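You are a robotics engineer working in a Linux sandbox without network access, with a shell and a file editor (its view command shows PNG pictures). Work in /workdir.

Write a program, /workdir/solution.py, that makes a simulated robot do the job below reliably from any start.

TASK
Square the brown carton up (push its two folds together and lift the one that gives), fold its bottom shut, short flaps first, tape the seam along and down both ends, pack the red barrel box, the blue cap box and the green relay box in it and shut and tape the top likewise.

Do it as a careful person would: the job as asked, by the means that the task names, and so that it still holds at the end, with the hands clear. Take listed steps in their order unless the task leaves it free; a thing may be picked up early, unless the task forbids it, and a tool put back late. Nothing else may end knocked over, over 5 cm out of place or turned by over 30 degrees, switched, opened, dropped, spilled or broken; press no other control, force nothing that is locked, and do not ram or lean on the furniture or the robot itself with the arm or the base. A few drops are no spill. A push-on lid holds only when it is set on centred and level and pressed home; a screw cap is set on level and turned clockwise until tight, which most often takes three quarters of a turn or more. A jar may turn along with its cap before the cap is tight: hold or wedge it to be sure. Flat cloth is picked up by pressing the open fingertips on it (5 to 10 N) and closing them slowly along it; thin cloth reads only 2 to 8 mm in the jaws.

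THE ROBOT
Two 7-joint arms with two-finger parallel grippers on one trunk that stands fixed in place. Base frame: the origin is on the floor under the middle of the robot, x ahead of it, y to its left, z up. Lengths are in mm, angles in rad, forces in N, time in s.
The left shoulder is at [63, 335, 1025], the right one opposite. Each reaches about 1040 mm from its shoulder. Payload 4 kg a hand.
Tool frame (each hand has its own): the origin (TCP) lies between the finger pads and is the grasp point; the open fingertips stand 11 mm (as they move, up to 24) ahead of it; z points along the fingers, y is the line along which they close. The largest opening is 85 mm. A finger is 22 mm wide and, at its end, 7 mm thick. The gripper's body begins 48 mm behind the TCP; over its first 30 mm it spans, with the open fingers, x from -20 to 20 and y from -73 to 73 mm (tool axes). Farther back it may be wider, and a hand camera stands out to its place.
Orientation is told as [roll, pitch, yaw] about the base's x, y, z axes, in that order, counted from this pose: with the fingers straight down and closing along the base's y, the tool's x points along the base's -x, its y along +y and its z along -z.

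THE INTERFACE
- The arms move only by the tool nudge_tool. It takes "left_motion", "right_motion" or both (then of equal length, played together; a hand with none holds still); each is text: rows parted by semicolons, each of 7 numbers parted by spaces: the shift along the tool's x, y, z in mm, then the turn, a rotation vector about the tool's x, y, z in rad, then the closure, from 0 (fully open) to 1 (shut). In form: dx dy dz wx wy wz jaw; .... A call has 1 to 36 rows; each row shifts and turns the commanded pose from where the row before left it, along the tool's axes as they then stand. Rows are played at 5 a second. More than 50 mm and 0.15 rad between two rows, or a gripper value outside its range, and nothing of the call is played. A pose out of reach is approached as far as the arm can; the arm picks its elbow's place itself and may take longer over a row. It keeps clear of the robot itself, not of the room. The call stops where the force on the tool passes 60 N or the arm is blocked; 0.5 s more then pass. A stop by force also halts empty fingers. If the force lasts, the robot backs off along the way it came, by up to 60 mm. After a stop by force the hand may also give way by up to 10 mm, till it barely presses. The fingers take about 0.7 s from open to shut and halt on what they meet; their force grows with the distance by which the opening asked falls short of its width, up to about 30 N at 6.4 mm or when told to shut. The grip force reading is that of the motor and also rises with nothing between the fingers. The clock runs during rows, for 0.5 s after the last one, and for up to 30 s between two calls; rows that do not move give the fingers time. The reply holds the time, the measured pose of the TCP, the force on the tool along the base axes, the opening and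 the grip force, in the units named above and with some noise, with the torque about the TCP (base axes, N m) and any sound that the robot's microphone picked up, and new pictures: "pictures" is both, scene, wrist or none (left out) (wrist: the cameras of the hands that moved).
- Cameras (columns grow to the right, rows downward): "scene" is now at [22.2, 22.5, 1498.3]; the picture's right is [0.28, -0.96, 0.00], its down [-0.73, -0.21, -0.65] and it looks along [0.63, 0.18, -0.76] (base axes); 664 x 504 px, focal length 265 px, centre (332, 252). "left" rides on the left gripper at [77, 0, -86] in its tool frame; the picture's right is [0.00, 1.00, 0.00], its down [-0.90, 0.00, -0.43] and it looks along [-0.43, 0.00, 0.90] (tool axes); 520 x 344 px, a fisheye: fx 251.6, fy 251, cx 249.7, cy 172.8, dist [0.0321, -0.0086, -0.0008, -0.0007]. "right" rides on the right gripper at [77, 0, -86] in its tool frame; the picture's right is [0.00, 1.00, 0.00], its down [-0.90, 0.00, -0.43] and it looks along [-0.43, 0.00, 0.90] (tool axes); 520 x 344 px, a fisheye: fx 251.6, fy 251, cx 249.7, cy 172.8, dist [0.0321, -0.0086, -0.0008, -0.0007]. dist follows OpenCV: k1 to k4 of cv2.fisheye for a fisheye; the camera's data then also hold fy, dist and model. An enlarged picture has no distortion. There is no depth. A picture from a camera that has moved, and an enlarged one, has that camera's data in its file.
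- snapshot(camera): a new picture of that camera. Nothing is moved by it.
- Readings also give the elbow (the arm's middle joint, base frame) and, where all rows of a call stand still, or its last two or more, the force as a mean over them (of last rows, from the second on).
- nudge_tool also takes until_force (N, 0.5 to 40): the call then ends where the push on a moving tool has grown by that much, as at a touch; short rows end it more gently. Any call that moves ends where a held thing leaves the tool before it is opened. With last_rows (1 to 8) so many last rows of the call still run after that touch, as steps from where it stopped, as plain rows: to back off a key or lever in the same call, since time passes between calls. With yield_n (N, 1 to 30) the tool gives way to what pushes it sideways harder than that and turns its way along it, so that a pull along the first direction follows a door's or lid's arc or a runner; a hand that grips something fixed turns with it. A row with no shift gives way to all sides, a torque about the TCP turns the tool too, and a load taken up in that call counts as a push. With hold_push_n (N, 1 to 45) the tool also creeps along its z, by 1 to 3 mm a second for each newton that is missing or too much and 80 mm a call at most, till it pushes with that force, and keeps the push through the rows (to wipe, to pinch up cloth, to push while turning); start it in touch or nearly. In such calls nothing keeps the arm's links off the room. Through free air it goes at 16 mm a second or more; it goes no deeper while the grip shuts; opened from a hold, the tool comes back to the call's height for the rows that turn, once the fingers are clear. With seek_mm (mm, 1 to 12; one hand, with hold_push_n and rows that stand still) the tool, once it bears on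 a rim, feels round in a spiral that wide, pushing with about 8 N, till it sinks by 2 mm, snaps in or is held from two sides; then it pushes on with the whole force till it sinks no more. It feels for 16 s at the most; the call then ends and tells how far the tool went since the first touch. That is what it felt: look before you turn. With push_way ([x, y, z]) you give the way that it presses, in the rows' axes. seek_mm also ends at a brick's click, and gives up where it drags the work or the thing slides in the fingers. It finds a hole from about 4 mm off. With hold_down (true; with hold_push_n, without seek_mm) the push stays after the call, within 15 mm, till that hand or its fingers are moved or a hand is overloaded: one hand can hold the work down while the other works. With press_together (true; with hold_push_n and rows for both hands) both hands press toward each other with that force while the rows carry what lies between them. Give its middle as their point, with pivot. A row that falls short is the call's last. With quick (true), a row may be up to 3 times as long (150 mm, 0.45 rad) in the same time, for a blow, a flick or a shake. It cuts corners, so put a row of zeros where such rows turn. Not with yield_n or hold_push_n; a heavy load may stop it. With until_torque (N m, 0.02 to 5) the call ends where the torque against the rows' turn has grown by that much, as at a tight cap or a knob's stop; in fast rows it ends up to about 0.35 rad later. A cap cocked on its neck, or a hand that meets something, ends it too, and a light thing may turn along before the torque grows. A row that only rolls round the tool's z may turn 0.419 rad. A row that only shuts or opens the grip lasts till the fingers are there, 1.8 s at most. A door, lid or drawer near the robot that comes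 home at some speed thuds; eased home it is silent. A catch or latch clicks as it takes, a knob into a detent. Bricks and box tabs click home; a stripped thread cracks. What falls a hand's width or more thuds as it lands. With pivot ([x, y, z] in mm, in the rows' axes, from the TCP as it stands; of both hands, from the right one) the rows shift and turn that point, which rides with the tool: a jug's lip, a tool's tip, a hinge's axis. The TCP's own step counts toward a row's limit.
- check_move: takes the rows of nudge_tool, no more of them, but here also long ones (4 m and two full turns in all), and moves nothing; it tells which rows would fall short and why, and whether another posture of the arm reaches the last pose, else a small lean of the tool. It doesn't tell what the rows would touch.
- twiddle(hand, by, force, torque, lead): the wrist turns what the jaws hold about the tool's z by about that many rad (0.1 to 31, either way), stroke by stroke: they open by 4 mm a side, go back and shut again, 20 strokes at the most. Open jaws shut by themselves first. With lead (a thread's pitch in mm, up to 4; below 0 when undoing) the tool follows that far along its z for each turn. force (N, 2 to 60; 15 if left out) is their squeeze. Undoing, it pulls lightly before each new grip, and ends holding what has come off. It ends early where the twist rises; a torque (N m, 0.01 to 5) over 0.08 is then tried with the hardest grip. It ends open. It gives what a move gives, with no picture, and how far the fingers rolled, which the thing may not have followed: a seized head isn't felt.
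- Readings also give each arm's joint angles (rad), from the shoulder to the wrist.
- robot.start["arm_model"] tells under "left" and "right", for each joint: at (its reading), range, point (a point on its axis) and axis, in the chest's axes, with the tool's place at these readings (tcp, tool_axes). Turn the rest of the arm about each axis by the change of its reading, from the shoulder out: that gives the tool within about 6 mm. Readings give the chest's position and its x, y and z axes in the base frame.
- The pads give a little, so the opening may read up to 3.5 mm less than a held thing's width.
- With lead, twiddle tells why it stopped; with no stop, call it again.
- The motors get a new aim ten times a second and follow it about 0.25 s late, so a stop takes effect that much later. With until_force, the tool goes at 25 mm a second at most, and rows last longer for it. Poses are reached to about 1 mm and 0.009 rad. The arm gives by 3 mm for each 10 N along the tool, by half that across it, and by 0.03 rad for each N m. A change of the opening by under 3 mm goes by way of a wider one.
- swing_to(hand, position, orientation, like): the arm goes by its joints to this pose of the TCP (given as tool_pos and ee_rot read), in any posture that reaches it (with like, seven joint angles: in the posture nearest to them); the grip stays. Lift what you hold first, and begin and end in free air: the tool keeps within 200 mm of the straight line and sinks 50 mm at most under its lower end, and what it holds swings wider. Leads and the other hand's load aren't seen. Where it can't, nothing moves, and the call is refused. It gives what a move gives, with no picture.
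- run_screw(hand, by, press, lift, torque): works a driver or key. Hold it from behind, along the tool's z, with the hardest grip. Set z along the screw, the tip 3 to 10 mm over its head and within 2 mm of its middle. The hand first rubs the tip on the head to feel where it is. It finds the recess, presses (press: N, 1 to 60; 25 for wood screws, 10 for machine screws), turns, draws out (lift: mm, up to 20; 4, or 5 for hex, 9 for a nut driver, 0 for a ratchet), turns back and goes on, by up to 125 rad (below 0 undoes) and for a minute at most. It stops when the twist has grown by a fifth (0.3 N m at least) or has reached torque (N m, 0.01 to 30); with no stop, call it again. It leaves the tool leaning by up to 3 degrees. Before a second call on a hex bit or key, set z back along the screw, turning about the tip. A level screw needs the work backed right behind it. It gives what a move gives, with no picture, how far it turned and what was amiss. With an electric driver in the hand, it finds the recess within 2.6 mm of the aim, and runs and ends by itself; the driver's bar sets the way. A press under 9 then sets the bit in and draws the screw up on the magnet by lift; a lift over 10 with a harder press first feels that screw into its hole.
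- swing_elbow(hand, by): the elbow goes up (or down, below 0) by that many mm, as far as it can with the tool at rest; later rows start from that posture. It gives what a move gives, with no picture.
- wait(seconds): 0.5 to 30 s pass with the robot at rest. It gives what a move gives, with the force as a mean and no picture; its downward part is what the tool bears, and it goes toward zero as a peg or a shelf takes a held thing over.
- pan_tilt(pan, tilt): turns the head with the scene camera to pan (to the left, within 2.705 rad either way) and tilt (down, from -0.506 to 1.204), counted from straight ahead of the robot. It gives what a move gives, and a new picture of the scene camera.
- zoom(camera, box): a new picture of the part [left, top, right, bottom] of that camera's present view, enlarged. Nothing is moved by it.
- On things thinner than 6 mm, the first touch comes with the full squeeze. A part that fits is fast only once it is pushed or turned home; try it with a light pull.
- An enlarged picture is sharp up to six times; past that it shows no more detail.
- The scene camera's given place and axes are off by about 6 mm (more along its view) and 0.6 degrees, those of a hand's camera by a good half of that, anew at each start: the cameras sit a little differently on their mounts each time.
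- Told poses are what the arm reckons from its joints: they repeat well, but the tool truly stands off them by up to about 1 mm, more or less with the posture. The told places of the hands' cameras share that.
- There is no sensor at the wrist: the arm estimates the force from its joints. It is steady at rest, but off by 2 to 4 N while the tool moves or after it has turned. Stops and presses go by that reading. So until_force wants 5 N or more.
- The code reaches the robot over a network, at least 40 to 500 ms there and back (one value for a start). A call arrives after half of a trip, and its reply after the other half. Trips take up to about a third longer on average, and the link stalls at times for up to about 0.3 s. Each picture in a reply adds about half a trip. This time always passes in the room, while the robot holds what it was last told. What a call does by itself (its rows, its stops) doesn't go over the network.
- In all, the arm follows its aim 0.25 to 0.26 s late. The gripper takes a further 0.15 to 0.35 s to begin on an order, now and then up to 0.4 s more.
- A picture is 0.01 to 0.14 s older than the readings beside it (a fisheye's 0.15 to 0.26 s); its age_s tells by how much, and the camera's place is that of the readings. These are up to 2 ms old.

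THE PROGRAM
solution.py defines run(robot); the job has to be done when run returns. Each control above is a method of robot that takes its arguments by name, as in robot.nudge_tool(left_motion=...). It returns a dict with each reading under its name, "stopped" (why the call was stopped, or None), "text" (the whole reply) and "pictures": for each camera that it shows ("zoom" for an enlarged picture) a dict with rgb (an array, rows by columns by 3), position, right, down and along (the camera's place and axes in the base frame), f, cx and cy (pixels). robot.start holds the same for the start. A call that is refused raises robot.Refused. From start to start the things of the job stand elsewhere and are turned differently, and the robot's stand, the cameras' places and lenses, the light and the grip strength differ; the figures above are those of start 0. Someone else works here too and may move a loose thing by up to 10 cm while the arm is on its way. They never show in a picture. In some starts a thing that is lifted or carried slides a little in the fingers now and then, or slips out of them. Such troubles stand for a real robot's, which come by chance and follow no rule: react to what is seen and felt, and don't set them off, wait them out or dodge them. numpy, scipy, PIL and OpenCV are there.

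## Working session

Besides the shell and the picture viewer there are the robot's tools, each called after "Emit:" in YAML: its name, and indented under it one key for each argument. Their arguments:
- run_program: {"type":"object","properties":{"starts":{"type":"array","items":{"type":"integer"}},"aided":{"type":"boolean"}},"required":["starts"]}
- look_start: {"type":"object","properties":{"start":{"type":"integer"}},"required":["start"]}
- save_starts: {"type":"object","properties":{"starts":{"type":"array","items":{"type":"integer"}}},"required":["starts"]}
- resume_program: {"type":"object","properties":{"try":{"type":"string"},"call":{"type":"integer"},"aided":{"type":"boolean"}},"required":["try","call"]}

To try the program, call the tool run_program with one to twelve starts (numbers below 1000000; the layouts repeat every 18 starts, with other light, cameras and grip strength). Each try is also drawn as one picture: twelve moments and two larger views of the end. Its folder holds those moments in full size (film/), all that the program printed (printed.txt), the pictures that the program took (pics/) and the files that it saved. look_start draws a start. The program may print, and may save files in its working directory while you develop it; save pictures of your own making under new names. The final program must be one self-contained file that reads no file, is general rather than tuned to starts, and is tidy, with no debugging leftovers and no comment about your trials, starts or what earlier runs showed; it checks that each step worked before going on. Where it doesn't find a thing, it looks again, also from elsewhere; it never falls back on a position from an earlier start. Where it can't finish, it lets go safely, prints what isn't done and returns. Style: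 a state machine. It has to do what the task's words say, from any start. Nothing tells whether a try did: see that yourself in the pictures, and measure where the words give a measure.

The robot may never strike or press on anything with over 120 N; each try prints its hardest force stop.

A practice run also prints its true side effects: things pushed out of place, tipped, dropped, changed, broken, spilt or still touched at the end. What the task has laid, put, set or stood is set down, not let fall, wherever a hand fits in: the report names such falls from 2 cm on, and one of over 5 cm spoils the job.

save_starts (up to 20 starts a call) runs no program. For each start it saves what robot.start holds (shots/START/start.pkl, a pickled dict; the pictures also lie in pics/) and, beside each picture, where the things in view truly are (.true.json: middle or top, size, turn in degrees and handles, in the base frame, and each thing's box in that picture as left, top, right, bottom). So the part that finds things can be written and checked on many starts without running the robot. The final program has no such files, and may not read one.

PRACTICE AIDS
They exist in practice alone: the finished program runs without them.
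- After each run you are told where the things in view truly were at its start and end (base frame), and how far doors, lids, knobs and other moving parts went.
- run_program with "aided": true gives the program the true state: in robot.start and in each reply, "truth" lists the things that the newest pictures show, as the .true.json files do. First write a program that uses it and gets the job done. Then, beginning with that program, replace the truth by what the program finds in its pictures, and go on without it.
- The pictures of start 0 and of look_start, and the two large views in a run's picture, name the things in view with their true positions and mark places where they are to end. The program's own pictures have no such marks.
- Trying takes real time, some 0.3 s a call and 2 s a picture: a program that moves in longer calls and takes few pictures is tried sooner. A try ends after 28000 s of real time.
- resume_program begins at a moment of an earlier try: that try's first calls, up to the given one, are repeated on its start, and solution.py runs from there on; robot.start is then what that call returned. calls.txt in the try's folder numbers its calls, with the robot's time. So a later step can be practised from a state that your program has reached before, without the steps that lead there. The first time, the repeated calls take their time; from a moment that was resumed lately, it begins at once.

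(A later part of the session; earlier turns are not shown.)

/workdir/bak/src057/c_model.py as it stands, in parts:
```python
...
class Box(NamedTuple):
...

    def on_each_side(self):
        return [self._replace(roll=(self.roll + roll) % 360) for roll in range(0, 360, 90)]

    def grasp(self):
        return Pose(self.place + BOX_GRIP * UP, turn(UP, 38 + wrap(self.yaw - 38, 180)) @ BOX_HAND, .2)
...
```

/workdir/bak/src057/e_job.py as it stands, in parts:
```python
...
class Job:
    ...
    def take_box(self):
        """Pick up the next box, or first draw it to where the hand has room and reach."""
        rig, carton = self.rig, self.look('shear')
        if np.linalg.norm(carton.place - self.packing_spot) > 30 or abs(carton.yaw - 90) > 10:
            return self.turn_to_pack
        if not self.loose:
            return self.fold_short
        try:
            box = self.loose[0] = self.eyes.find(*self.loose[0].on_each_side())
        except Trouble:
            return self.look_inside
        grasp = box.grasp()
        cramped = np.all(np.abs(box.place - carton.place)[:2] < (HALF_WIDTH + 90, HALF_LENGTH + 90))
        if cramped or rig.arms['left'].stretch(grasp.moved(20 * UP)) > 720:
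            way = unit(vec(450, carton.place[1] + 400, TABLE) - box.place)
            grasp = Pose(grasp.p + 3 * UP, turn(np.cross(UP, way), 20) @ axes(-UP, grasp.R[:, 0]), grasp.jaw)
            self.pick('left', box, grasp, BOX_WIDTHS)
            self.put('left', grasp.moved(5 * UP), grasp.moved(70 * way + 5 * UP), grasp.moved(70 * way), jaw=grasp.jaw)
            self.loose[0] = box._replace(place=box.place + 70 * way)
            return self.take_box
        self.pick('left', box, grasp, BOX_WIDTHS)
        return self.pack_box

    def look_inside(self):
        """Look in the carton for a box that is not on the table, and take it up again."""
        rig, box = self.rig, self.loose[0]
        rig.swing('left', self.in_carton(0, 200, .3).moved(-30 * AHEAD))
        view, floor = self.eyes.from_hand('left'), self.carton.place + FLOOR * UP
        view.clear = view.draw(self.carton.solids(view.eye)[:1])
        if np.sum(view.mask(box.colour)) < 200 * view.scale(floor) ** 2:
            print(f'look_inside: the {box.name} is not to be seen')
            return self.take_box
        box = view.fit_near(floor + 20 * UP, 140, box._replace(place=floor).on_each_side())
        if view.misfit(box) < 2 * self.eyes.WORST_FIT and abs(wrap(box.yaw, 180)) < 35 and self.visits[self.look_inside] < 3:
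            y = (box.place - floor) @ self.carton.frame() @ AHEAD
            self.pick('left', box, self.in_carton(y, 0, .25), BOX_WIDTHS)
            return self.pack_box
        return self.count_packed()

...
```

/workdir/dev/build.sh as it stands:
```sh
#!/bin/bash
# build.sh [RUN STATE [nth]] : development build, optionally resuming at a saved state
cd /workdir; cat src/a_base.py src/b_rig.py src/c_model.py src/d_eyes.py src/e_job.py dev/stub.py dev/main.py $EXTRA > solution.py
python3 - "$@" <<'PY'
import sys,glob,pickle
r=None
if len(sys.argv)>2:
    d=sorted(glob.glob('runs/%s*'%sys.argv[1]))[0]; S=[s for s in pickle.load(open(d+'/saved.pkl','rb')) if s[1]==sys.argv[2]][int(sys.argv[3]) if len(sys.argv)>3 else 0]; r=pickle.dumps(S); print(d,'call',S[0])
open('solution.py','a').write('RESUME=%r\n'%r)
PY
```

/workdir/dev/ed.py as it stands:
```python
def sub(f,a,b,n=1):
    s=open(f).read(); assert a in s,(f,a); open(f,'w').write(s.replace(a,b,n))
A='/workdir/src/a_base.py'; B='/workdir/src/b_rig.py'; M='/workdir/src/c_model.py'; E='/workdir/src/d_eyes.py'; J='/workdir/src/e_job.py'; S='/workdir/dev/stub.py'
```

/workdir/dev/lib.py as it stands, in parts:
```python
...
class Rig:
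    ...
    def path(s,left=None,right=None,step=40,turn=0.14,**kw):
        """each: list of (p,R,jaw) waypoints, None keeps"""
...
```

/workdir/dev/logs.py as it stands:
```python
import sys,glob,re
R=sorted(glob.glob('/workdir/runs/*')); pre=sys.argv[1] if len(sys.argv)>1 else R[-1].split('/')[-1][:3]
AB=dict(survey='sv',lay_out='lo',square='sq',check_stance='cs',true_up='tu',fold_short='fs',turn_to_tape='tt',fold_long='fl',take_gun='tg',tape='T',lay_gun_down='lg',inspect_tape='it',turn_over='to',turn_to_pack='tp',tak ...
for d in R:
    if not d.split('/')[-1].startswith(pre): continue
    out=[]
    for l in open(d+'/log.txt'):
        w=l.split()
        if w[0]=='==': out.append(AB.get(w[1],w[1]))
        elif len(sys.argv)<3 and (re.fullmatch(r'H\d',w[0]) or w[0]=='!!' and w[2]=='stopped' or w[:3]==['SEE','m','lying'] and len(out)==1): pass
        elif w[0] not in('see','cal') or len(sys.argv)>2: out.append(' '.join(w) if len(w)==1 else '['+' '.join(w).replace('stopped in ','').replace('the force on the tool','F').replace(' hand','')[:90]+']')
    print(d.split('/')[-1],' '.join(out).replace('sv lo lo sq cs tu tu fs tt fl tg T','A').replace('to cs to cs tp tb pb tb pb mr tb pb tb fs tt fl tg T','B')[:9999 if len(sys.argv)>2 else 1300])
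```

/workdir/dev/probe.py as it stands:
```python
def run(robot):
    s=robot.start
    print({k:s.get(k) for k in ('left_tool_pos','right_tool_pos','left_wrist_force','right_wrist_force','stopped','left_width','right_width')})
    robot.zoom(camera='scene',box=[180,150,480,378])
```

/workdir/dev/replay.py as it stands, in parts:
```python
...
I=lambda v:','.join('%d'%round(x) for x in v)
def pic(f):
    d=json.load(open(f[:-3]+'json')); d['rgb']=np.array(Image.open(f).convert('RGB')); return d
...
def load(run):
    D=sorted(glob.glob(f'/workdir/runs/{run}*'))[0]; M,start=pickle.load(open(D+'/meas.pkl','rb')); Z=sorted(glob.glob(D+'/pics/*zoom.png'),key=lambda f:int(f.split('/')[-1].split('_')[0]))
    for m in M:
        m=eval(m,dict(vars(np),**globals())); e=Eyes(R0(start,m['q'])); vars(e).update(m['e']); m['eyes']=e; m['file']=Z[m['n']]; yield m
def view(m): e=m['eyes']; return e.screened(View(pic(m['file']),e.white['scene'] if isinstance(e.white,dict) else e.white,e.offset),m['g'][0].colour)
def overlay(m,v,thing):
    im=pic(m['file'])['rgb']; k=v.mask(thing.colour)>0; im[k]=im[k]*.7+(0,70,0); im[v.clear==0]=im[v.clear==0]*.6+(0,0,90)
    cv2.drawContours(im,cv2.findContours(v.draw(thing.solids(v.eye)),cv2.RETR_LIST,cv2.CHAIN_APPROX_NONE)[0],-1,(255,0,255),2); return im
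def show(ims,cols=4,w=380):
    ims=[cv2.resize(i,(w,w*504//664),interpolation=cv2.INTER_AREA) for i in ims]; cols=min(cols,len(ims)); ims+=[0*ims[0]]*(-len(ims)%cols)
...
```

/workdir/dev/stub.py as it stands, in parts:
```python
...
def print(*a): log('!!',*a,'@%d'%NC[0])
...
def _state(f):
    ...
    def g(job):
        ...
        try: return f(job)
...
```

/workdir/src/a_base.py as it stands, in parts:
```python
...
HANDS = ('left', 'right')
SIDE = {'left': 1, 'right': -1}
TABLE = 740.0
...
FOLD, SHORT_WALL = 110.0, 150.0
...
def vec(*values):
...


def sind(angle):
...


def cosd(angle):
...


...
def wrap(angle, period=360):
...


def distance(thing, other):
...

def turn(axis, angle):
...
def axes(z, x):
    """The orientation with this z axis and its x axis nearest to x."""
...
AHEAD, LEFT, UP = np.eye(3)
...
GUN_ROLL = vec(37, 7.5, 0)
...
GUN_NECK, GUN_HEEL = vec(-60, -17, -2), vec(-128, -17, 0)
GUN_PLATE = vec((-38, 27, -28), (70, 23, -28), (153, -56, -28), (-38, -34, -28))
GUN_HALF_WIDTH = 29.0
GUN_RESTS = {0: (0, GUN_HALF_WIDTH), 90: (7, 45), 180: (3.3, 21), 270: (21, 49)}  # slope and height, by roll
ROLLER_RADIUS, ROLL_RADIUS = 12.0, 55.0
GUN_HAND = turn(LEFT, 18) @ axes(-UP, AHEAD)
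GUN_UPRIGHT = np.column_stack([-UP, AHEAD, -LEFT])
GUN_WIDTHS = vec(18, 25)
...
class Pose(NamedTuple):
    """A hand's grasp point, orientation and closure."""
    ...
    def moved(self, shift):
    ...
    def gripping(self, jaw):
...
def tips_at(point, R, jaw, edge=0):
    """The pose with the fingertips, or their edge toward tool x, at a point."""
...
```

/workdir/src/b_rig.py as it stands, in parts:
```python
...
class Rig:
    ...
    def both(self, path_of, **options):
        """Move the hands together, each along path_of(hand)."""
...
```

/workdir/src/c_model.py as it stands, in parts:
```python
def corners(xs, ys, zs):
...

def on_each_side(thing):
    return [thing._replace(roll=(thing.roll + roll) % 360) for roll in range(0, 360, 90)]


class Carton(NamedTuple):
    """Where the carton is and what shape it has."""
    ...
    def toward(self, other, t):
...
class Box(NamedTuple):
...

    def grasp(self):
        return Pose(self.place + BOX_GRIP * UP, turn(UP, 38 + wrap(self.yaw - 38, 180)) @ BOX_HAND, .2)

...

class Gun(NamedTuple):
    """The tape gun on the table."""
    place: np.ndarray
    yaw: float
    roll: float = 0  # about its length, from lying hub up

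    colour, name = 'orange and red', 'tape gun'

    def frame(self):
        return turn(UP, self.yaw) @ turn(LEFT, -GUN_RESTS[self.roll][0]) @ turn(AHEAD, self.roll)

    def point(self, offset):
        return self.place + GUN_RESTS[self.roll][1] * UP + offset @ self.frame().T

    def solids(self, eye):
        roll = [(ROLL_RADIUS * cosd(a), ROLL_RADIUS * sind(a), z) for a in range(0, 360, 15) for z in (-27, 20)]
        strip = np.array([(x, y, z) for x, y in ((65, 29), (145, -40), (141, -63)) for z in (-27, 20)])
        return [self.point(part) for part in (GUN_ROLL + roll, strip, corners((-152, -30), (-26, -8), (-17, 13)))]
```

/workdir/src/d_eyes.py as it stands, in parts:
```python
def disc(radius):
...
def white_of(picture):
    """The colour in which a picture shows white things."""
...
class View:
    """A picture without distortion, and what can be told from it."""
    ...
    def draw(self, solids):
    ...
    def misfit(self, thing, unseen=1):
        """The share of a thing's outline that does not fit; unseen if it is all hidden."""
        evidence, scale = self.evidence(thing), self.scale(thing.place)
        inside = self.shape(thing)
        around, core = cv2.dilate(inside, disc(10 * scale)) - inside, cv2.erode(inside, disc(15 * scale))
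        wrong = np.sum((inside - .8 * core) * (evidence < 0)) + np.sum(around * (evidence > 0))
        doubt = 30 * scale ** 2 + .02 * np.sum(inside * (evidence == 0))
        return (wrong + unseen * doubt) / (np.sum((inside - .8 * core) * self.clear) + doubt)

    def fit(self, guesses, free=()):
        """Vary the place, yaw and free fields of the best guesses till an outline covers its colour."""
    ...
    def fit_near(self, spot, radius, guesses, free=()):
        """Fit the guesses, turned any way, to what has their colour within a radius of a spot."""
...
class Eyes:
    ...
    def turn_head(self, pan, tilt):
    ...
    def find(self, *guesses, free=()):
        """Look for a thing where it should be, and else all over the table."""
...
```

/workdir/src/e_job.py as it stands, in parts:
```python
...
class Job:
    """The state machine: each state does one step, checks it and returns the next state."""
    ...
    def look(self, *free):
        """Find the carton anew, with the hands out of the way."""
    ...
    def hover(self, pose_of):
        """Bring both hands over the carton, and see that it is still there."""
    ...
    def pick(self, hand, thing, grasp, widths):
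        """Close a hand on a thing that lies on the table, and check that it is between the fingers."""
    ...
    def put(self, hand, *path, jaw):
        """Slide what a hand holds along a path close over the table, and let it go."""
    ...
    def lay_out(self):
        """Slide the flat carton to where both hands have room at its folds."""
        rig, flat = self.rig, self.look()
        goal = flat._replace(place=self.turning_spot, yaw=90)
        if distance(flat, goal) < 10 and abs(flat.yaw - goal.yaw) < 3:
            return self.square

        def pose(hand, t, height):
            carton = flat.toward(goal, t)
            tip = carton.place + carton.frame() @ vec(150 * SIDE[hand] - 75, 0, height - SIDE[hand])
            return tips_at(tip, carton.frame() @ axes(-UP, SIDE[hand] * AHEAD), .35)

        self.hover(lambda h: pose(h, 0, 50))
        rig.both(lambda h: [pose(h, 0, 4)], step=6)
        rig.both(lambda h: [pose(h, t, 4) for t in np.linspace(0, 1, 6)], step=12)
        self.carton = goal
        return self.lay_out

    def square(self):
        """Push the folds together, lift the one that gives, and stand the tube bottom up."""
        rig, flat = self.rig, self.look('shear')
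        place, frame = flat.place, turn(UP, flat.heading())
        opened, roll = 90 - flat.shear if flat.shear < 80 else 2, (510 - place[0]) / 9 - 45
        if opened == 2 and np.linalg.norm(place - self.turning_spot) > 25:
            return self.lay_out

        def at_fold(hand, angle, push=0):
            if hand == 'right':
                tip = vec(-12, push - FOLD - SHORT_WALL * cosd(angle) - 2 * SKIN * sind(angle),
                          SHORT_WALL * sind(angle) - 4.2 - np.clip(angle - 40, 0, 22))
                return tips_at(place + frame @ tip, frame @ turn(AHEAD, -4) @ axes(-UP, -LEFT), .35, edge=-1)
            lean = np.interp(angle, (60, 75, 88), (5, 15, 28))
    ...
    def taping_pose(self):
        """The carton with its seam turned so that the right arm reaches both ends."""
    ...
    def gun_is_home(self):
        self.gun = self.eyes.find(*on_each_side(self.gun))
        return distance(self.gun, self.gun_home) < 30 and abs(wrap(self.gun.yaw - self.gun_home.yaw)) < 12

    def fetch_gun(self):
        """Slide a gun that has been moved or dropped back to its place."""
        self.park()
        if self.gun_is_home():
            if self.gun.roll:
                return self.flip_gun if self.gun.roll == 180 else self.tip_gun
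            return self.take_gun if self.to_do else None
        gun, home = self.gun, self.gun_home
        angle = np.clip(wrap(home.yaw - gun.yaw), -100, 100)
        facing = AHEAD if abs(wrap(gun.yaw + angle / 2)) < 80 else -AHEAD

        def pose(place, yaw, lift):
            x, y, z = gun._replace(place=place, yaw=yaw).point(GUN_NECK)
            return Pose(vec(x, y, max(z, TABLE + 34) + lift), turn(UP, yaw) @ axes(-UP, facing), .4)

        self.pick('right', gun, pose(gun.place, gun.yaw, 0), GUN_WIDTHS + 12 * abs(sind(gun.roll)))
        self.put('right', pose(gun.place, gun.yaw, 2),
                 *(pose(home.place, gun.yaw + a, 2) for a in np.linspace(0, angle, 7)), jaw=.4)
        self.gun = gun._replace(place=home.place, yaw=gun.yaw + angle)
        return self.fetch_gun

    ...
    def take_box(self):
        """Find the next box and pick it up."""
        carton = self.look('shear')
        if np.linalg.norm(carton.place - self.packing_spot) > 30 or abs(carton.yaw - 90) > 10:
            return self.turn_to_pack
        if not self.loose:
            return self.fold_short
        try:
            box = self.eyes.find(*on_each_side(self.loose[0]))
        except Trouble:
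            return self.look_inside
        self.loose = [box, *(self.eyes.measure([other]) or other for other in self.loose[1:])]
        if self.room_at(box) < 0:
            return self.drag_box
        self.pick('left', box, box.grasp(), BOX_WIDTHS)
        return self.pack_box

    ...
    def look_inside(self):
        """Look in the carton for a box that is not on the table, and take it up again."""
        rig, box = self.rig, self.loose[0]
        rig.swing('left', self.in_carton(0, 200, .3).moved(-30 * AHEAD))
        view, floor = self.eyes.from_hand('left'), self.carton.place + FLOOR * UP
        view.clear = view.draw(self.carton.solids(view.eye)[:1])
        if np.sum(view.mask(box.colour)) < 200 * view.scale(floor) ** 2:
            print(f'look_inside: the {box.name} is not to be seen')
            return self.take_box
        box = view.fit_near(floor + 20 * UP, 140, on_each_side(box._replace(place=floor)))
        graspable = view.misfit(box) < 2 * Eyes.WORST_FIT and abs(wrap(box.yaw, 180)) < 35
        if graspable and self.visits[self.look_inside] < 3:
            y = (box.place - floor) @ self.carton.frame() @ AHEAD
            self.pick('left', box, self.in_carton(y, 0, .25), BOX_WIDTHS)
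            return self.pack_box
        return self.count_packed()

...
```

```bash
cd /workdir && python3 - <<'E'
exec(open('dev/ed.py').read())
sub(A,"GUN_RESTS = {0: (0, GUN_HALF_WIDTH), 90: (7, 45), 180: (3.3, 21), 270: (21, 49)}  # slope and height, by roll\nROLLER_RADIUS, ROLL_RADIUS = 12.0, 55.0\n",
"GUN_RESTS = ((0, 0), (90, -7), (180, -3.3), (270, -21))  # roll and pitch\nROLLER_RADIUS, ROLL_RADIUS = 12.0, 55.0\n")
sub(A,"GUN_PLATE = vec((-38, 27, -28), (70, 23, -28), (153, -56, -28), (-38, -34, -28))","GUN_PLATE = vec((-38, 27, -29), (70, 23, -29), (153, -56, -29), (-38, -34, -29))")
sub(M,'''def on_each_side(thing):
    return [thing._replace(roll=(thing.roll + roll) % 360) for roll in range(0, 360, 90)]


''','')
sub(M,'''    def grasp(self):''','''    def on_each_side(self):
        return [self._replace(roll=(self.roll + roll) % 360) for roll in range(0, 360, 90)]

    def grasp(self):''')
s=open(M).read(); s=s[:s.index('class Gun(')]+'''class Gun(NamedTuple):
    """The tape gun, with its lowest point on the table."""
    place: np.ndarray
    yaw: float
    roll: float = 0  # about its length, from lying hub up
    pitch: float = 0  # how far its handle is raised

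    colour, name = 'orange and red', 'tape gun'
    # The roll, the strip of tape and the handle.
    PARTS = (GUN_ROLL + [(ROLL_RADIUS * cosd(a), ROLL_RADIUS * sind(a), z)
                         for a in range(0, 360, 15) for z in (-27, 20)],
             np.array([(x, y, z) for x, y in ((65, 29), (145, -40), (141, -63)) for z in (-27, 20)]),
             corners((-152, -30), (-26, -8), (-17, 13)))
    HULL = np.vstack([*PARTS, GUN_PLATE])

    def on_each_side(self):
        """The ways in which it can rest by itself, the nearest first."""
        rests = sorted(GUN_RESTS, key=lambda rest: abs(wrap(rest[0] - self.roll)))
        return [Gun(self.place, self.yaw, *rest) for rest in rests]

    def frame(self):
        return Rotation.from_euler('ZYX', (self.yaw, self.pitch, self.roll), degrees=True).as_matrix()

    def point(self, offset):
        frame = self.frame()
        return self.place - UP * np.min(self.HULL @ frame[2]) + offset @ frame.T

    def solids(self, eye):
        return [self.point(part) for part in self.PARTS]
'''; open(M,'w').write(s)
sub(E,'''        wrong = np.sum(''','''        if isinstance(thing, Gun):  # its plate may show the colour of the roll
            around &= 1 - self.draw([thing.point(GUN_PLATE)])
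        wrong = np.sum(''')
sub(J,"self.eyes.find(*on_each_side(self.loose[0]))","self.eyes.find(*self.loose[0].on_each_side())")
sub(J,"on_each_side(box._replace(place=floor))","box._replace(place=floor).on_each_side()")
E
cat > /tmp/e.py <<'E'
exec(open('/workdir/dev/replay.py').read())
import time
print([round(g.point(np.zeros(3))[2],1) for g in Gun(0*UP,0).on_each_side()])
ims=[]
for D,n,s in (('064_start1045',563,562),('064_start1045',566,564),('064_start1022',596,594),('064_start1022',599,597)):
    f=f'/workdir/runs/{D}/pics/{n}_zoom.png'; S=pic(f'/workdir/runs/{D}/pics/{s}_scene.png'); v=View(pic(f),white_of(S))
    spot=vec(512,-380,770) if '45' in D else vec(483,-263,770)
    if '22' in D: v.clear=1-cv2.dilate(v.draw(Carton('upright',vec(376,-88,740),23,0,90,90).solids(v.eye)),disc(2))
    for free in ((),('roll','pitch')):
        t=time.time(); r=v.fit_near(spot,220,Gun(TABLE*UP,0).on_each_side(),free); m=v.misfit(r); r=v.fit([r],free)
        print(n,I(r.point(np.zeros(3))),I(r[1:]),'%.2f %.2f'%(m,v.misfit(r)),'neck',I(r.point(GUN_NECK)),'t%.1f'%(time.time()-t))
    ims.append(overlay({'file':f},v,r))
show(ims,4,330)
E
python3 /tmp/e.py
```

```text
[np.float64(29.0), np.float64(45.3), np.float64(48.4), np.float64(21.7)]
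563 507,-378,788 74,270,-21 0.16 0.15 neck 491,-438,783 t0.6
563 505,-375,794 74,275,-23 0.15 0.15 neck 491,-436,785 t0.8
566 507,-378,788 74,270,-21 0.15 0.15 neck 491,-438,783 t0.5
566 505,-376,793 74,275,-23 0.15 0.15 neck 491,-436,785 t0.8
596 483,-241,769 -70,0,0 0.25 0.25 neck 446,-191,767 t0.6
596 464,-245,808 -58,-21,23 0.05 0.05 neck 422,-208,836 t0.9
599 476,-241,769 -67,0,0 0.24 0.24 neck 437,-192,767 t0.4
599 460,-245,809 -58,-21,24 0.06 0.05 neck 418,-209,837 t0.7
```

View /workdir/pics/m.png

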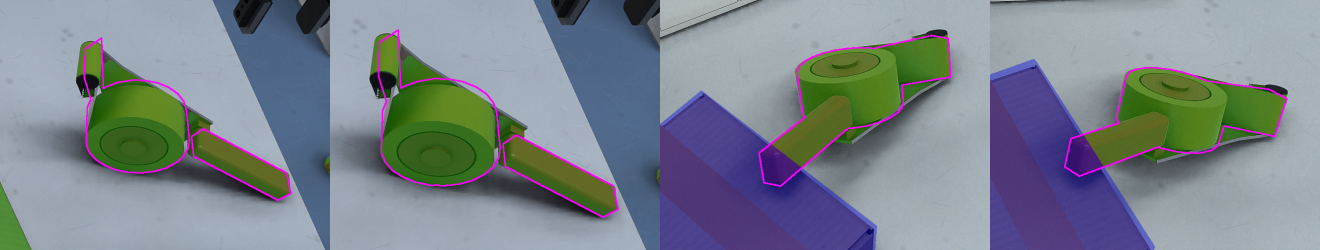

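```bash
cd /workdir && cat > /tmp/d.py <<'E'
exec(open('/workdir/dev/replay.py').read())
import os
from multiprocessing import Pool
def one(D):
    run=os.path.basename(D); out=[]
    try: L=list(load(run))
    except Exception: return ''
    for m in L:
        if m['who']!='measure' or not isinstance(m['r'],Gun) or m['t'] is None or distance(m['t'],m['g'][0])>40: continue
        v=view(m); r=v.fit(m['t'].on_each_side(),('roll','pitch')); out.append('%d,%d'%(round(r.roll),round(r.pitch))+('(m%.2f)'%v.misfit(r) if v.misfit(r)>.15 else ''))
    return run[1:4]+run[9:]+' '+' '.join(dict.fromkeys(out))
with Pool(4) as p: print(' | '.join(p.map(one,sorted(glob.glob('/workdir/runs/05[3479]*')+glob.glob('/workdir/runs/062*')))))
E
python3 /tmp/d.py; python3 - <<'E'
exec(open('/workdir/dev/ed.py').read())
sub(J,'''        self.gun = self.eyes.find(*on_each_side(self.gun))
''','''        """Find the gun, which may lean on something after a fall, and tell whether it is in its place."""
        gun = self.eyes.find(*self.gun.on_each_side(), free=('roll', 'pitch'))
        rest = gun.on_each_side()[0]
        leans = abs(wrap(gun.roll - rest.roll)) > 25 or abs(gun.pitch - rest.pitch) > 10
        self.gun = gun if leans else self.eyes.find(rest)
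''')
sub(J,'''        def pose(place, yaw, lift):
            x, y, z = gun._replace(place=place, yaw=yaw).point(GUN_NECK)
            return Pose(vec(x, y, max(z, TABLE + 34) + lift), turn(UP, yaw) @ axes(-UP, facing), .4)

        self.pick('right', gun, pose(gun.place, gun.yaw, 0), GUN_WIDTHS + 12 * abs(sind(gun.roll)))
        self.put('right', pose(gun.place, gun.yaw, 2),
                 *(pose(home.place, gun.yaw + a, 2) for a in np.linspace(0, angle, 7)), jaw=.4)
        self.gun = gun._replace(place=home.place, yaw=gun.yaw + angle)
''','''        turning = [gun.on_each_side()[0]._replace(place=home.place, yaw=gun.yaw + a) for a in np.linspace(0, angle, 7)]

        def pose(held, lift=2):
            x, y, z = held.point(GUN_NECK)
            return Pose(vec(x, y, max(z, TABLE + 34) + lift), turn(UP, held.yaw) @ axes(-UP, facing), .4)

        self.pick('right', gun, pose(gun, 0), GUN_WIDTHS + vec(12, 20) * abs(sind(gun.roll)))
        self.put('right', *map(pose, (gun, gun._replace(place=home.place), *turning)), jaw=.4)
        self.gun = turning[-1]
''')
sub(J,"else -AHEAD\n\n        turning","else -AHEAD\n        turning")
sub(J,'''        """Slide the flat carton to where both hands have room at its folds."""
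        rig, flat = self.rig, self.look()
''','''        """Press the lying carton flat, and slide it to where both hands have room at its folds."""
        rig, flat = self.rig, self.look('shear')
''')
sub(J,'''        def pose(hand, t, height):
            carton = flat.toward(goal, t)
            tip = carton.place + carton.frame() @ vec(150 * SIDE[hand] - 75, 0, height - SIDE[hand])
            return tips_at(tip, carton.frame() @ axes(-UP, SIDE[hand] * AHEAD), .35)

        self.hover(lambda h: pose(h, 0, 50))
        rig.both(lambda h: [pose(h, 0, 4)], step=6)
        rig.both(lambda h: [pose(h, t, 4) for t in np.linspace(0, 1, 6)], step=12)
        self.carton = goal
''','''        def pose(hand, t, shear=90):
            carton, (hinge, radius) = flat.toward(goal, t), (FOLD, 35) if hand == 'left' else (-75, SHORT_WALL)
            tip = vec(hinge - radius * sind(shear), 0, radius * cosd(shear) + 4 - SIDE[hand])
            return tips_at(carton.place + carton.frame() @ tip, carton.frame() @ axes(-UP, SIDE[hand] * AHEAD), .35)

        flattening = np.linspace(flat.shear, 90, 3)
        self.hover(lambda h: pose(h, 0, flat.shear).moved(46 * UP))
        rig.both(lambda h: [pose(h, 0, shear) for shear in flattening], step=6)
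        rig.both(lambda h: [pose(h, t) for t in np.linspace(0, 1, 6)], step=12)
        self.carton = goal
        rig.both(lambda h: [pose(h, 1, shear) for shear in flattening[::-1]], step=12)
''')
sub(J,'''        if opened == 2 and np.linalg.norm(place - self.turning_spot) > 25:''','''        if np.linalg.norm(place - self.turning_spot) > 25:''')
E
grep -h "m lying" runs/062*/log.txt runs/057*/log.txt | awk '{split($4,a,","); print a[4]}' | sort -n | uniq -c | tr '\n' ' '
```

```text
53_0 1,3 | 53_10 -1,1 178,-3 179,-3 -1,2 | 53_7 0,0 |  | 57_108 0,2 0,1 2,3 | 57_109 1,2 0,0 | 57_110 -1,1 1,3 0,3 | 57_111 -1,1 1,3 | 57_112 -1,1 0,3 1,3 | 57_113 -1,1 0,0 0,1 | 57_115 0,0 -1,0 -1,3 | 57_118 -1,1 1,2 -1,2 | 57_119 1,3 1,4 1,2 1,1 -1,2 | 57_122 0,0 -1,0 1,0 | 57_123 0,0 0,1 -1,1 | 57_125 -1,1 0,1 | 59_119 271,-21 277,-21 272,-17 0,0 -1,1 0,2 0,3 | 62_200 1,2 0,0 0,1 | 62_201 0,0 -1,1 -1,3 | 62_204 1,1 1,3 0,2 -1,0 | 62_205 -1,1 0,0 1,0 | 62_206 0,1 0,2 -1,2 | 62_207 0,0 0,2 -1,1 | 62_209 0,3 0,1 0,0 4,1 0,2 -1,1 | 62_210 -1,1 -1,2 -2,2 | 62_211 0,0 0,2 1,0 | 62_212 1,0 0,0 -1,0 | 62_213 0,1 0,3 1,3 -1,1 | 62_214 0,1 -2,2 1,2 0,0
     24 2     100 88      14 89       5 90       1 91 
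```

```bash
cd /workdir && cat > dev/x_stop.py <<'E'
def lay_out(job): return None
Job.lay_out=_state(lay_out)
E
EXTRA=dev/x_stop.py dev/build.sh; for s in 1022 1045; do awk '$1>200 && $4=="pan_tilt"{print $1; exit}' runs/064_start$s/calls.txt; done; awk '$1>484 && $1<500{printf "%s:%s ",$1,$4}' runs/064_start1022/calls.txt; echo; awk '$1>452 && $1<470{printf "%s:%s ",$1,$4}' runs/064_start1045/calls.txt
```

```text
496
450
485:nudge_tool 486:swing_to 487:zoom 488:zoom 489:swing_to 490:nudge_tool 491:zoom 492:nudge_tool 493:swing_to 494:zoom 495:zoom 496:pan_tilt 497:zoom 498:zoom 499:pan_tilt 
453:zoom 454:swing_to 455:nudge_tool 456:nudge_tool 457:zoom 458:nudge_tool 459:nudge_tool 460:nudge_tool 461:nudge_tool 462:nudge_tool 463:swing_to 464:nudge_tool 465:zoom 466:pan_tilt 467:zoom 468:zoom 469:pan_tilt 
```

Emit:
run_program:
  starts: [1022,1034,1045]
  aided: true

```text
start 1022: the program ran to its end; ended at 59 s after 39 calls; force stops 0; side effects: none; picture: runs/066_start1022/film.png
truly, at the start (base frame, mm): brown carton middle [458.0, -50.0, 742.0], turned -99.0 degrees; red barrel box middle [501.0, 179.0, 755.0], turned 8.0 degrees; brown carton inside top [417.0, -44.0, 818.0], turned -99.0 degrees; blue cap box middle [470.0, 330.0, 758.0], turned 57.0 degrees; green relay box middle [652.0, 195.0, 756.0], turned 164.0 degrees; brown carton front top flap middle [544.0, -64.0, 742.0], turned to 0.0 degrees (shut 90.0, open 0.0); brown carton left top flap middle [545.0, -29.0, 748.0], turned to 0.0 degrees (shut 90.0, open 0.0); brown carton back top flap middle [520.0, -212.0, 751.0], turned to 0.0 degrees (shut 90.0, open 0.0); brown carton left wall middle [464.0, -16.0, 748.0], turned to 2.0 degrees (shut 90.0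, open 0.0); brown carton back wall middle [435.0, -198.0, 751.0], turned to 178.0 degrees (shut 90.0, open 0.0); leaflet middle [772.0, -105.0, 873.0], turned -86.0 degrees; brown carton front bottom flap middle [373.0, -37.0, 742.0], turned to 0.0 degrees (shut 90.0, open 0.0); brown carton left bottom flap middle [383.0, -3.0, 748.0], turned to 0.0 degrees (shut 90.0, open 0.0); brown carton back bottom flap middle [349.0, -185.0, 751.0], turned to 0.0 degrees (shut 90.0, open 0.0); red tape gun middle [459.0, -431.0, 769.0], turned 10.0 degrees
truly, at the end (base frame, mm): brown carton middle [458.0, -50.0, 742.0], turned -99.0 degrees; red barrel box middle [501.0, 179.0, 755.0], turned 8.0 degrees; brown carton inside top [417.0, -44.0, 818.0], turned -99.0 degrees; blue cap box middle [470.0, 330.0, 758.0], turned 57.0 degrees; green relay box middle [652.0, 195.0, 756.0], turned 164.0 degrees; red tape gun middle [459.0, -431.0, 769.0], turned 10.0 degrees; brown carton back wall middle [435.0, -198.0, 751.0], turned to 178.0 degrees (shut 90.0, open 0.0); brown carton back top flap middle [520.0, -212.0, 751.0], turned to 0.0 degrees (shut 90.0, open 0.0); brown carton back bottom flap middle [349.0, -185.0, 751.0], turned to 0.0 degrees (shut 90.0, open 0.0)
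truly, parts that move: brown carton front top flap turns from 90 (shut) to 0 (open) degrees: 0 at the start, 0 to 0 on the way, 0 at the end; brown carton left top flap turns from 90 (shut) to 0 (open) degrees: 0 at the start, 0 to 0 on the way, 0 at the end; brown carton back top flap turns from 90 (shut) to 0 (open) degrees: 0 at the start, 0 to 0 on the way, 0 at the end; brown carton left wall turns from 90 (shut) to 0 (open) degrees: 2 at the start, 2 to 2 on the way, 2 at the end; brown carton back wall turns from 90 (shut) to 0 (open) degrees: 178 at the start, 178 to 178 on the way, 178 at the end; brown carton front bottom flap turns from 90 (shut) to 0 (open) degrees: 0 at the start, 0 to 0 on the way, 0 at the end; brown carton left bottom flap turns from 90 (shut) to 0 (open) degrees: 0 at the start, 0 to 0 on the way, 0 at the end; brown carton back bottom flap turns from 90 (shut) to 0 (open) degrees: 0 at the start, 0 to 0 on the way, 0 at the end

start 1034: the program ran to its end; ended at 58 s after 39 calls; force stops 0; side effects: none; picture: runs/066_start1034/film.png
truly, at the start (base frame, mm): brown carton middle [525.0, 50.0, 742.0], turned -117.0 degrees; red barrel box middle [365.0, 296.0, 755.0], turned 135.0 degrees; brown carton inside top [488.0, 69.0, 818.0], turned -117.0 degrees; blue cap box middle [455.0, 423.0, 758.0], turned -97.0 degrees; green relay box middle [561.0, 238.0, 756.0], turned 43.0 degrees; brown carton back wall middle [457.0, -84.0, 751.0], turned to 178.0 degrees (shut 90.0, open 0.0); brown carton back bottom flap middle [380.0, -44.0, 751.0], turned to 0.0 degrees (shut 90.0, open 0.0); brown carton back top flap middle [534.0, -123.0, 751.0], turned to 0.0 degrees (shut 90.0, open 0.0); brown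 carton front bottom flap middle [449.0, 89.0, 742.0], turned to 0.0 degrees (shut 90.0, open 0.0); brown carton left wall middle [542.0, 81.0, 748.0], turned to 2.0 degrees (shut 90.0, open 0.0); brown carton left bottom flap middle [468.0, 119.0, 748.0], turned to 0.0 degrees (shut 90.0, open 0.0); brown carton front top flap middle [602.0, 10.0, 742.0], turned to 0.0 degrees (shut 90.0, open 0.0); brown carton left top flap middle [615.0, 43.0, 748.0], turned to 0.0 degrees (shut 90.0, open 0.0); red tape gun middle [509.0, -331.0, 769.0], turned 10.0 degrees; leaflet middle [804.0, 118.0, 873.0], turned -82.0 degrees
truly, at the end (base frame, mm): brown carton middle [525.0, 50.0, 742.0], turned -117.0 degrees; red barrel box middle [365.0, 296.0, 755.0], turned 135.0 degrees; brown carton inside top [488.0, 69.0, 818.0], turned -117.0 degrees; blue cap box middle [455.0, 423.0, 758.0], turned -97.0 degrees; green relay box middle [561.0, 238.0, 756.0], turned 43.0 degrees; red tape gun middle [509.0, -331.0, 769.0], turned 10.0 degrees; wide-bore barrel middle [500.0, -560.0, 752.0], turned -90.0 degrees; brown carton left bottom flap middle [468.0, 119.0, 748.0], turned to 0.0 degrees (shut 90.0, open 0.0); brown carton back top flap middle [534.0, -123.0, 751.0], turned to 0.0 degrees (shut 90.0, open 0.0); brown carton back wall middle [457.0, -84.0, 751.0], turned to 178.0 degrees (shut 90.0, open 0.0); brown carton front bottom flap middle [449.0, 89.0, 742.0], turned to 0.0 degrees (shut 90.0, open 0.0); wide-bore barrel middle [430.0, -630.0, 752.0], turned -10.0 degrees; brown carton left wall middle [542.0, 81.0, 748.0], turned to 2.0 degrees (shut 90.0, open 0.0)
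truly, parts that move: brown carton back wall turns from 90 (shut) to 0 (open) degrees: 178 at the start, 178 to 178 on the way, 178 at the end; brown carton back bottom flap turns from 90 (shut) to 0 (open) degrees: 0 at the start, 0 to 0 on the way, 0 at the end; brown carton back top flap turns from 90 (shut) to 0 (open) degrees: 0 at the start, 0 to 0 on the way, 0 at the end; brown carton front bottom flap turns from 90 (shut) to 0 (open) degrees: 0 at the start, 0 to 0 on the way, 0 at the end; brown carton left wall turns from 90 (shut) to 0 (open) degrees: 2 at the start, 2 to 2 on the way, 2 at the end; brown carton left bottom flap turns from 90 (shut) to 0 (open) degrees: 0 at the start, 0 to 0 on the way, 0 at the end; brown carton front top flap turns from 90 (shut) to 0 (open) degrees: 0 at the start, 0 to 0 on the way, 0 at the end; brown carton left top flap turns from 90 (shut) to 0 (open) degrees: 0 at the start, 0 to 0 on the way, 0 at the end

start 1045: the program ran to its end; ended at 57 s after 39 calls; force stops 0; side effects: none; picture: runs/066_start1045/film.png
truly, at the start (base frame, mm): brown carton middle [529.0, 109.0, 742.0], turned -77.0 degrees; red barrel box middle [394.0, 294.0, 755.0], turned 75.0 degrees; brown carton inside top [488.0, 100.0, 818.0], turned -77.0 degrees; blue cap box middle [565.0, 398.0, 758.0], turned -170.0 degrees; green relay box middle [695.0, 322.0, 756.0], turned 142.0 degrees; brown carton back bottom flap middle [478.0, -56.0, 751.0], turned to 0.0 degrees (shut 90.0, open 0.0); brown carton back wall middle [562.0, -37.0, 751.0], turned to 178.0 degrees (shut 90.0, open 0.0); brown carton front bottom flap middle [445.0, 90.0, 742.0], turned to 0.0 degrees (shut 90.0, open 0.0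); brown carton left bottom flap middle [441.0, 125.0, 748.0], turned to 0.0 degrees (shut 90.0, open 0.0); brown carton left wall middle [521.0, 143.0, 748.0], turned to 2.0 degrees (shut 90.0, open 0.0); brown carton back top flap middle [647.0, -18.0, 751.0], turned to 0.0 degrees (shut 90.0, open 0.0); brown carton front top flap middle [613.0, 128.0, 742.0], turned to 0.0 degrees (shut 90.0, open 0.0); brown carton left top flap middle [602.0, 161.0, 748.0], turned to 0.0 degrees (shut 90.0, open 0.0); leaflet middle [787.0, 38.0, 873.0], turned -79.0 degrees; red tape gun middle [509.0, -381.0, 769.0], turned 10.0 degrees
truly, at the end (base frame, mm): brown carton middle [529.0, 109.0, 742.0], turned -77.0 degrees; red barrel box middle [394.0, 294.0, 755.0], turned 75.0 degrees; brown carton inside top [488.0, 100.0, 818.0], turned -77.0 degrees; blue cap box middle [565.0, 398.0, 758.0], turned -170.0 degrees; green relay box middle [695.0, 322.0, 756.0], turned 142.0 degrees; red tape gun middle [509.0, -381.0, 769.0], turned 10.0 degrees; brown carton left bottom flap middle [441.0, 125.0, 748.0], turned to 0.0 degrees (shut 90.0, open 0.0); brown carton left wall middle [521.0, 143.0, 748.0], turned to 2.0 degrees (shut 90.0, open 0.0); brown carton left top flap middle [602.0, 161.0, 748.0], turned to 0.0 degrees (shut 90.0, open 0.0); wide-bore barrel middle [500.0, -610.0, 752.0], turned -90.0 degrees; brown carton front bottom flap middle [445.0, 90.0, 742.0], turned to 0.0 degrees (shut 90.0, open 0.0); brown carton right bottom flap middle [490.0, -90.0, 744.0], turned to -0.0 degrees (shut 90.0, open 0.0)
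truly, parts that move: brown carton back bottom flap turns from 90 (shut) to 0 (open) degrees: 0 at the start, 0 to 0 on the way, 0 at the end; brown carton back wall turns from 90 (shut) to 0 (open) degrees: 178 at the start, 178 to 178 on the way, 178 at the end; brown carton front bottom flap turns from 90 (shut) to 0 (open) degrees: 0 at the start, 0 to 0 on the way, 0 at the end; brown carton left bottom flap turns from 90 (shut) to 0 (open) degrees: 0 at the start, 0 to 0 on the way, 0 at the end; brown carton left wall turns from 90 (shut) to 0 (open) degrees: 2 at the start, 2 to 2 on the way, 2 at the end; brown carton back top flap turns from 90 (shut) to 0 (open) degrees: 0 at the start, 0 to 0 on the way, 0 at the end; brown carton front top flap turns from 90 (shut) to 0 (open) degrees: 0 at the start, 0 to 0 on the way, 0 at the end; brown carton left top flap turns from 90 (shut) to 0 (open) degrees: 0 at the start, 0 to 0 on the way, 0 at the end
```

```bash
cd /workdir && python3 - <<'E'
import pickle
S={s:[x for x in pickle.load(open(f'runs/066_start{s}/saved.pkl','rb')) if x[1]=='lay_out'][0][2] for s in (1022,1034,1045)}
T={s:float([l.split()[1] for l in open(f'runs/064_start{s}/calls.txt')][n-1]) for s,n in ((1022,493),(1034,92),(1045,464))}
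open('dev/x_064.py','w').write('_S=%r\n_T=%r\n'%(S,T)+'''
def run(robot):
    robot.start.setdefault('pictures',{}); job=Job(robot); s=min(_T,key=lambda k:abs(_T[k]-robot.start['time_s']))
    d,e,_,_=eval(_S[s],dict(vars(np),**globals())); vars(job).update(d); vars(job.eyes).update(e); job.eyes.turn_head(0,.9)
    for h in HANDS: job.rig.aim[h]=job.rig.aim[h].gripping(.5)
    if s==1034:
        job.before_tumble=Carton('lying',job.turning_spot,90,40); job.carton=Carton('inverted',job.turning_spot,90,25); state=job.check_stance; Job.fold_short=lambda j:None
    else:
        job.packed,job.loose=job.loose,[]; job.to_do=['tape the top']*(s==1045); job.carton=Carton('upright',job.taping_spot,0,0,90,53 if s==1045 else 90); job.carton=job.taping_pose(); job.look('shear','long'); state=job.fetch_gun
    job.run(state)
''')
print(T)
E
EXTRA=dev/x_064.py dev/build.sh
```

```text
{1022: 1184.0, 1034: 198.1, 1045: 1110.0}
```

Emit:
resume_program:
  try: "064_start1034"
  call: 92
  aided: true

```text
start 1034: the program ran to its end; ended at 390 s after 78 calls; force stops 0; side effects: none; picture: runs/067_start1034/film.png
truly, at the start (base frame, mm): brown carton middle [525.0, 50.0, 742.0], turned -117.0 degrees; red barrel box middle [365.0, 296.0, 755.0], turned 135.0 degrees; brown carton inside top [488.0, 69.0, 818.0], turned -117.0 degrees; blue cap box middle [455.0, 423.0, 758.0], turned -97.0 degrees; green relay box middle [561.0, 238.0, 756.0], turned 43.0 degrees; brown carton back wall middle [457.0, -84.0, 751.0], turned to 178.0 degrees (shut 90.0, open 0.0); brown carton back bottom flap middle [380.0, -44.0, 751.0], turned to 0.0 degrees (shut 90.0, open 0.0); brown carton back top flap middle [534.0, -123.0, 751.0], turned to 0.0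 degrees (shut 90.0, open 0.0); brown carton front bottom flap middle [449.0, 89.0, 742.0], turned to 0.0 degrees (shut 90.0, open 0.0); brown carton left wall middle [542.0, 81.0, 748.0], turned to 2.0 degrees (shut 90.0, open 0.0); brown carton left bottom flap middle [468.0, 119.0, 748.0], turned to 0.0 degrees (shut 90.0, open 0.0); brown carton front top flap middle [602.0, 10.0, 742.0], turned to 0.0 degrees (shut 90.0, open 0.0); brown carton left top flap middle [615.0, 43.0, 748.0], turned to 0.0 degrees (shut 90.0, open 0.0); red tape gun middle [509.0, -331.0, 769.0], turned 10.0 degrees; leaflet middle [804.0, 118.0, 873.0], turned -82.0 degrees
truly, at the end (base frame, mm): brown carton middle [427.0, 48.0, 864.0], turned -88.0 degrees; red barrel box middle [365.0, 298.0, 755.0], turned 135.0 degrees; brown carton inside top [504.0, 51.0, 906.0], turned -88.0 degrees; blue cap box middle [455.0, 423.0, 758.0], turned -97.0 degrees; green relay box middle [621.0, 261.0, 756.0], turned 41.0 degrees; brown carton left bottom flap middle [500.0, 160.0, 946.0], turned to 0.0 degrees (shut 90.0, open 0.0); brown carton left wall middle [500.0, 160.0, 864.0], turned to 87.8 degrees (shut 90.0, open 0.0); brown carton right bottom flap middle [508.0, -64.0, 946.0], turned to 0.2 degrees (shut 90.0, open 0.0); brown carton front bottom flap middle [427.0, 48.0, 950.0], turned to 0.3 degrees (shut 90.0, open 0.0); red tape gun middle [509.0, -331.0, 769.0], turned 10.0 degrees; brown carton back bottom flap middle [581.0, 48.0, 950.0], turned to 0.0 degrees (shut 90.0, open 0.0); brown carton left top flap middle [500.0, 160.0, 782.0], turned to -0.0 degrees (shut 90.0, open 0.0); brown carton right wall middle [508.0, -64.0, 864.0], turned to 87.8 degrees (shut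 90.0, open 0.0); brown carton back wall middle [581.0, 48.0, 864.0], turned to 92.2 degrees (shut 90.0, open 0.0); wide-bore barrel middle [500.0, -560.0, 752.0], turned -90.0 degrees; brown carton right top flap middle [508.0, -64.0, 782.0], turned to 0.0 degrees (shut 90.0, open 0.0)
truly, parts that move: brown carton back wall turns from 90 (shut) to 0 (open) degrees: 178 at the start, 45.9 to 178 on the way, 92.2 at the end; brown carton back bottom flap turns from 90 (shut) to 0 (open) degrees: 0 at the start, 0 to 0 on the way, 0 at the end; brown carton back top flap turns from 90 (shut) to 0 (open) degrees: 0 at the start, 0 to 0.2 on the way, 0.2 at the end; brown carton front bottom flap turns from 90 (shut) to 0 (open) degrees: 0 at the start, 0 to 1.1 on the way, 0.3 at the end; brown carton left wall turns from 90 (shut) to 0 (open) degrees: 2 at the start, 2 to 134.1 on the way, 87.8 at the end; brown carton left bottom flap turns from 90 (shut) to 0 (open) degrees: 0 at the start, -0.6 to 1.2 on the way, 0 at the end; brown carton front top flap turns from 90 (shut) to 0 (open) degrees: 0 at the start, 0 to 0.8 on the way, 0.7 at the end; brown carton left top flap turns from 90 (shut) to 0 (open) degrees: 0 at the start, 0 to 1.1 on the way, -0 at the end
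```

```bash
cd /workdir && python3 dev/logs.py 067 v; grep lay_out runs/067*/trace.txt | sed 's/ q[-0-9,]*//g' | cut -c1-150
```

```text
067_start1034 cs [see m lying 467,131,93,49,0,0 m0.04 e-1,1,0] [see m lying 466,131,93,49,0,0 m0.04 e-2,1,0] sq [see m lying 467,131,93,49,0,0 m0.04 e-1,1,0] lo [see m lying 467,131,93,49,0,0 m0.04 e-1,1,0] [see c lying 467,132,93,49,0,0 m0.03 e-1,2,0] lo [see m lying 507,47,91,86,0,0 m0.05 e-2,0,1] sq [see m lying 507,47,91,86,0,0 m0.05 e-2,0,1] [see c lying 507,48,91,86,0,0 m0.04 e-2,1,1] [see m lying 509,50,91,2,0,0 m0.07 e1,4,1] cs [see m invert 512,46,101,26,0,0 m0.07 e0,-1,-1] tu [see m invert 513,46,101,26,0,0 m0.07 e0,-1,-1] [see c invert 513,46,101,26,0,0 m0.04 e1,-1,-1] tu [see m invert 503,48,92,2,0,0 m0.09 e-1,0,0]
6 swing_t lay_out:13/hover:3 t207 l p463,214,892 F1,1,-2 w42| r p430,-350,1090 F-1,0,-3 w43| C468,130,742 y-87 t0 LW=42  
7 nudge_t lay_out:13/hover:3 t208 l p463,214,892 F0,0,-1 w55| r p430,-350,1090 F-1,-1,-3 w43| C468,130,742 y-87 t0 LW=42  
8 swing_t lay_out:13/hover:3 t215 l p463,214,892 F-1,1,-1 w55| r p476,-56,970 F-1,-1,-1 w43| C468,130,742 y-87 t0 LW=42  
9 nudge_t lay_out:13/hover:3 t216 l p463,214,892 F-1,1,-2 w55| r p476,-56,970 F-1,-1,-1 w56| C468,130,742 y-87 t0 LW=42  
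10 nudge_t lay_out:13/hover:4 t217 l p463,214,833 F-1,1,0 w55| r p476,-56,910 F-1,-1,0 w56| C468,130,742 y-87 t0 LW=42  
12 nudge_t lay_out:14 t224 l p463,206,768 F-1,3,11 w56| r p478,-93,771 F-3,-2,13 w57| C468,128,742 y-87 t0  
13 nudge_t lay_out:15 t227 l p509,124,768 F-2,5,10 w57| r p508,-174,772 F-1,4,9 w57| C509,47,742 y-90 t0  
14 nudge_t lay_out:17 t228 l p508,124,769 F-2,2,2 w55| r p508,-175,779 F0,-1,-2 w53| C509,47,742 y-90 t0  stopped in row 4 (right hand): the held 
15 nudge_t lay_out:17 t230 l p508,132,786 F-1,0,-1 w55| r p507,-139,863 F0,-1,-2 w56| C509,47,742 y-90 t0 LW=6  
16 nudge_t lay_out:2/look:2/park:8 t232 l p509,132,980 F0,2,0 w55| r p507,-139,863 F1,0,-1 w56| C509,47,742 y-90 t0 LW=6  
17 swing_t lay_out:2/look:2/park:10 t239 l p430,350,1090 F-1,0,-1 w55| r p507,-139,863 F1,-2,-1 w56| C509,47,742 y-90 t0 LW=6  
18 nudge_t lay_out:2/look:2/park:10 t240 l p430,350,1090 F-2,0,-1 w42| r p507,-139,863 F1,-2,-1 w56| C509,47,742 y-90 t0 LW=6  
19 nudge_t lay_out:2/look:2/park:8 t242 l p430,350,1090 F-2,0,-1 w42| r p508,-138,979 F0,0,-1 w56| C509,47,742 y-90 t0 LW=6  
20 swing_t lay_out:2/look:2/park:10 t248 l p430,350,1090 F-1,-1,2 w42| r p430,-350,1090 F-1,0,-2 w56| C509,47,742 y-90 t0 LW=6  
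21 nudge_t lay_out:2/look:2/park:10 t250 l p430,350,1090 F-1,-1,2 w42| r p430,-350,1090 F-1,0,-2 w43| C509,47,742 y-90 t0 LW=6  
```

```bash
cd /workdir && python3 - <<'E'
exec(open('/workdir/dev/ed.py').read())
sub(J,"        rig.both(lambda h: [pose(h, 1, shear) for shear in flattening[::-1]], step=12)\n","")
sub(J,"        flattening = np.linspace(flat.shear, 90, 3)\n","")
sub(J,"for shear in flattening]","for shear in np.linspace(flat.shear, 90, 3)]")
sub(J,"goal = flat._replace(place=self.turning_spot, yaw=90)","goal = Carton('lying', self.turning_spot, 90, shear=88)")
E
EXTRA=dev/x_064.py dev/build.sh
```

```text
(no output)
```

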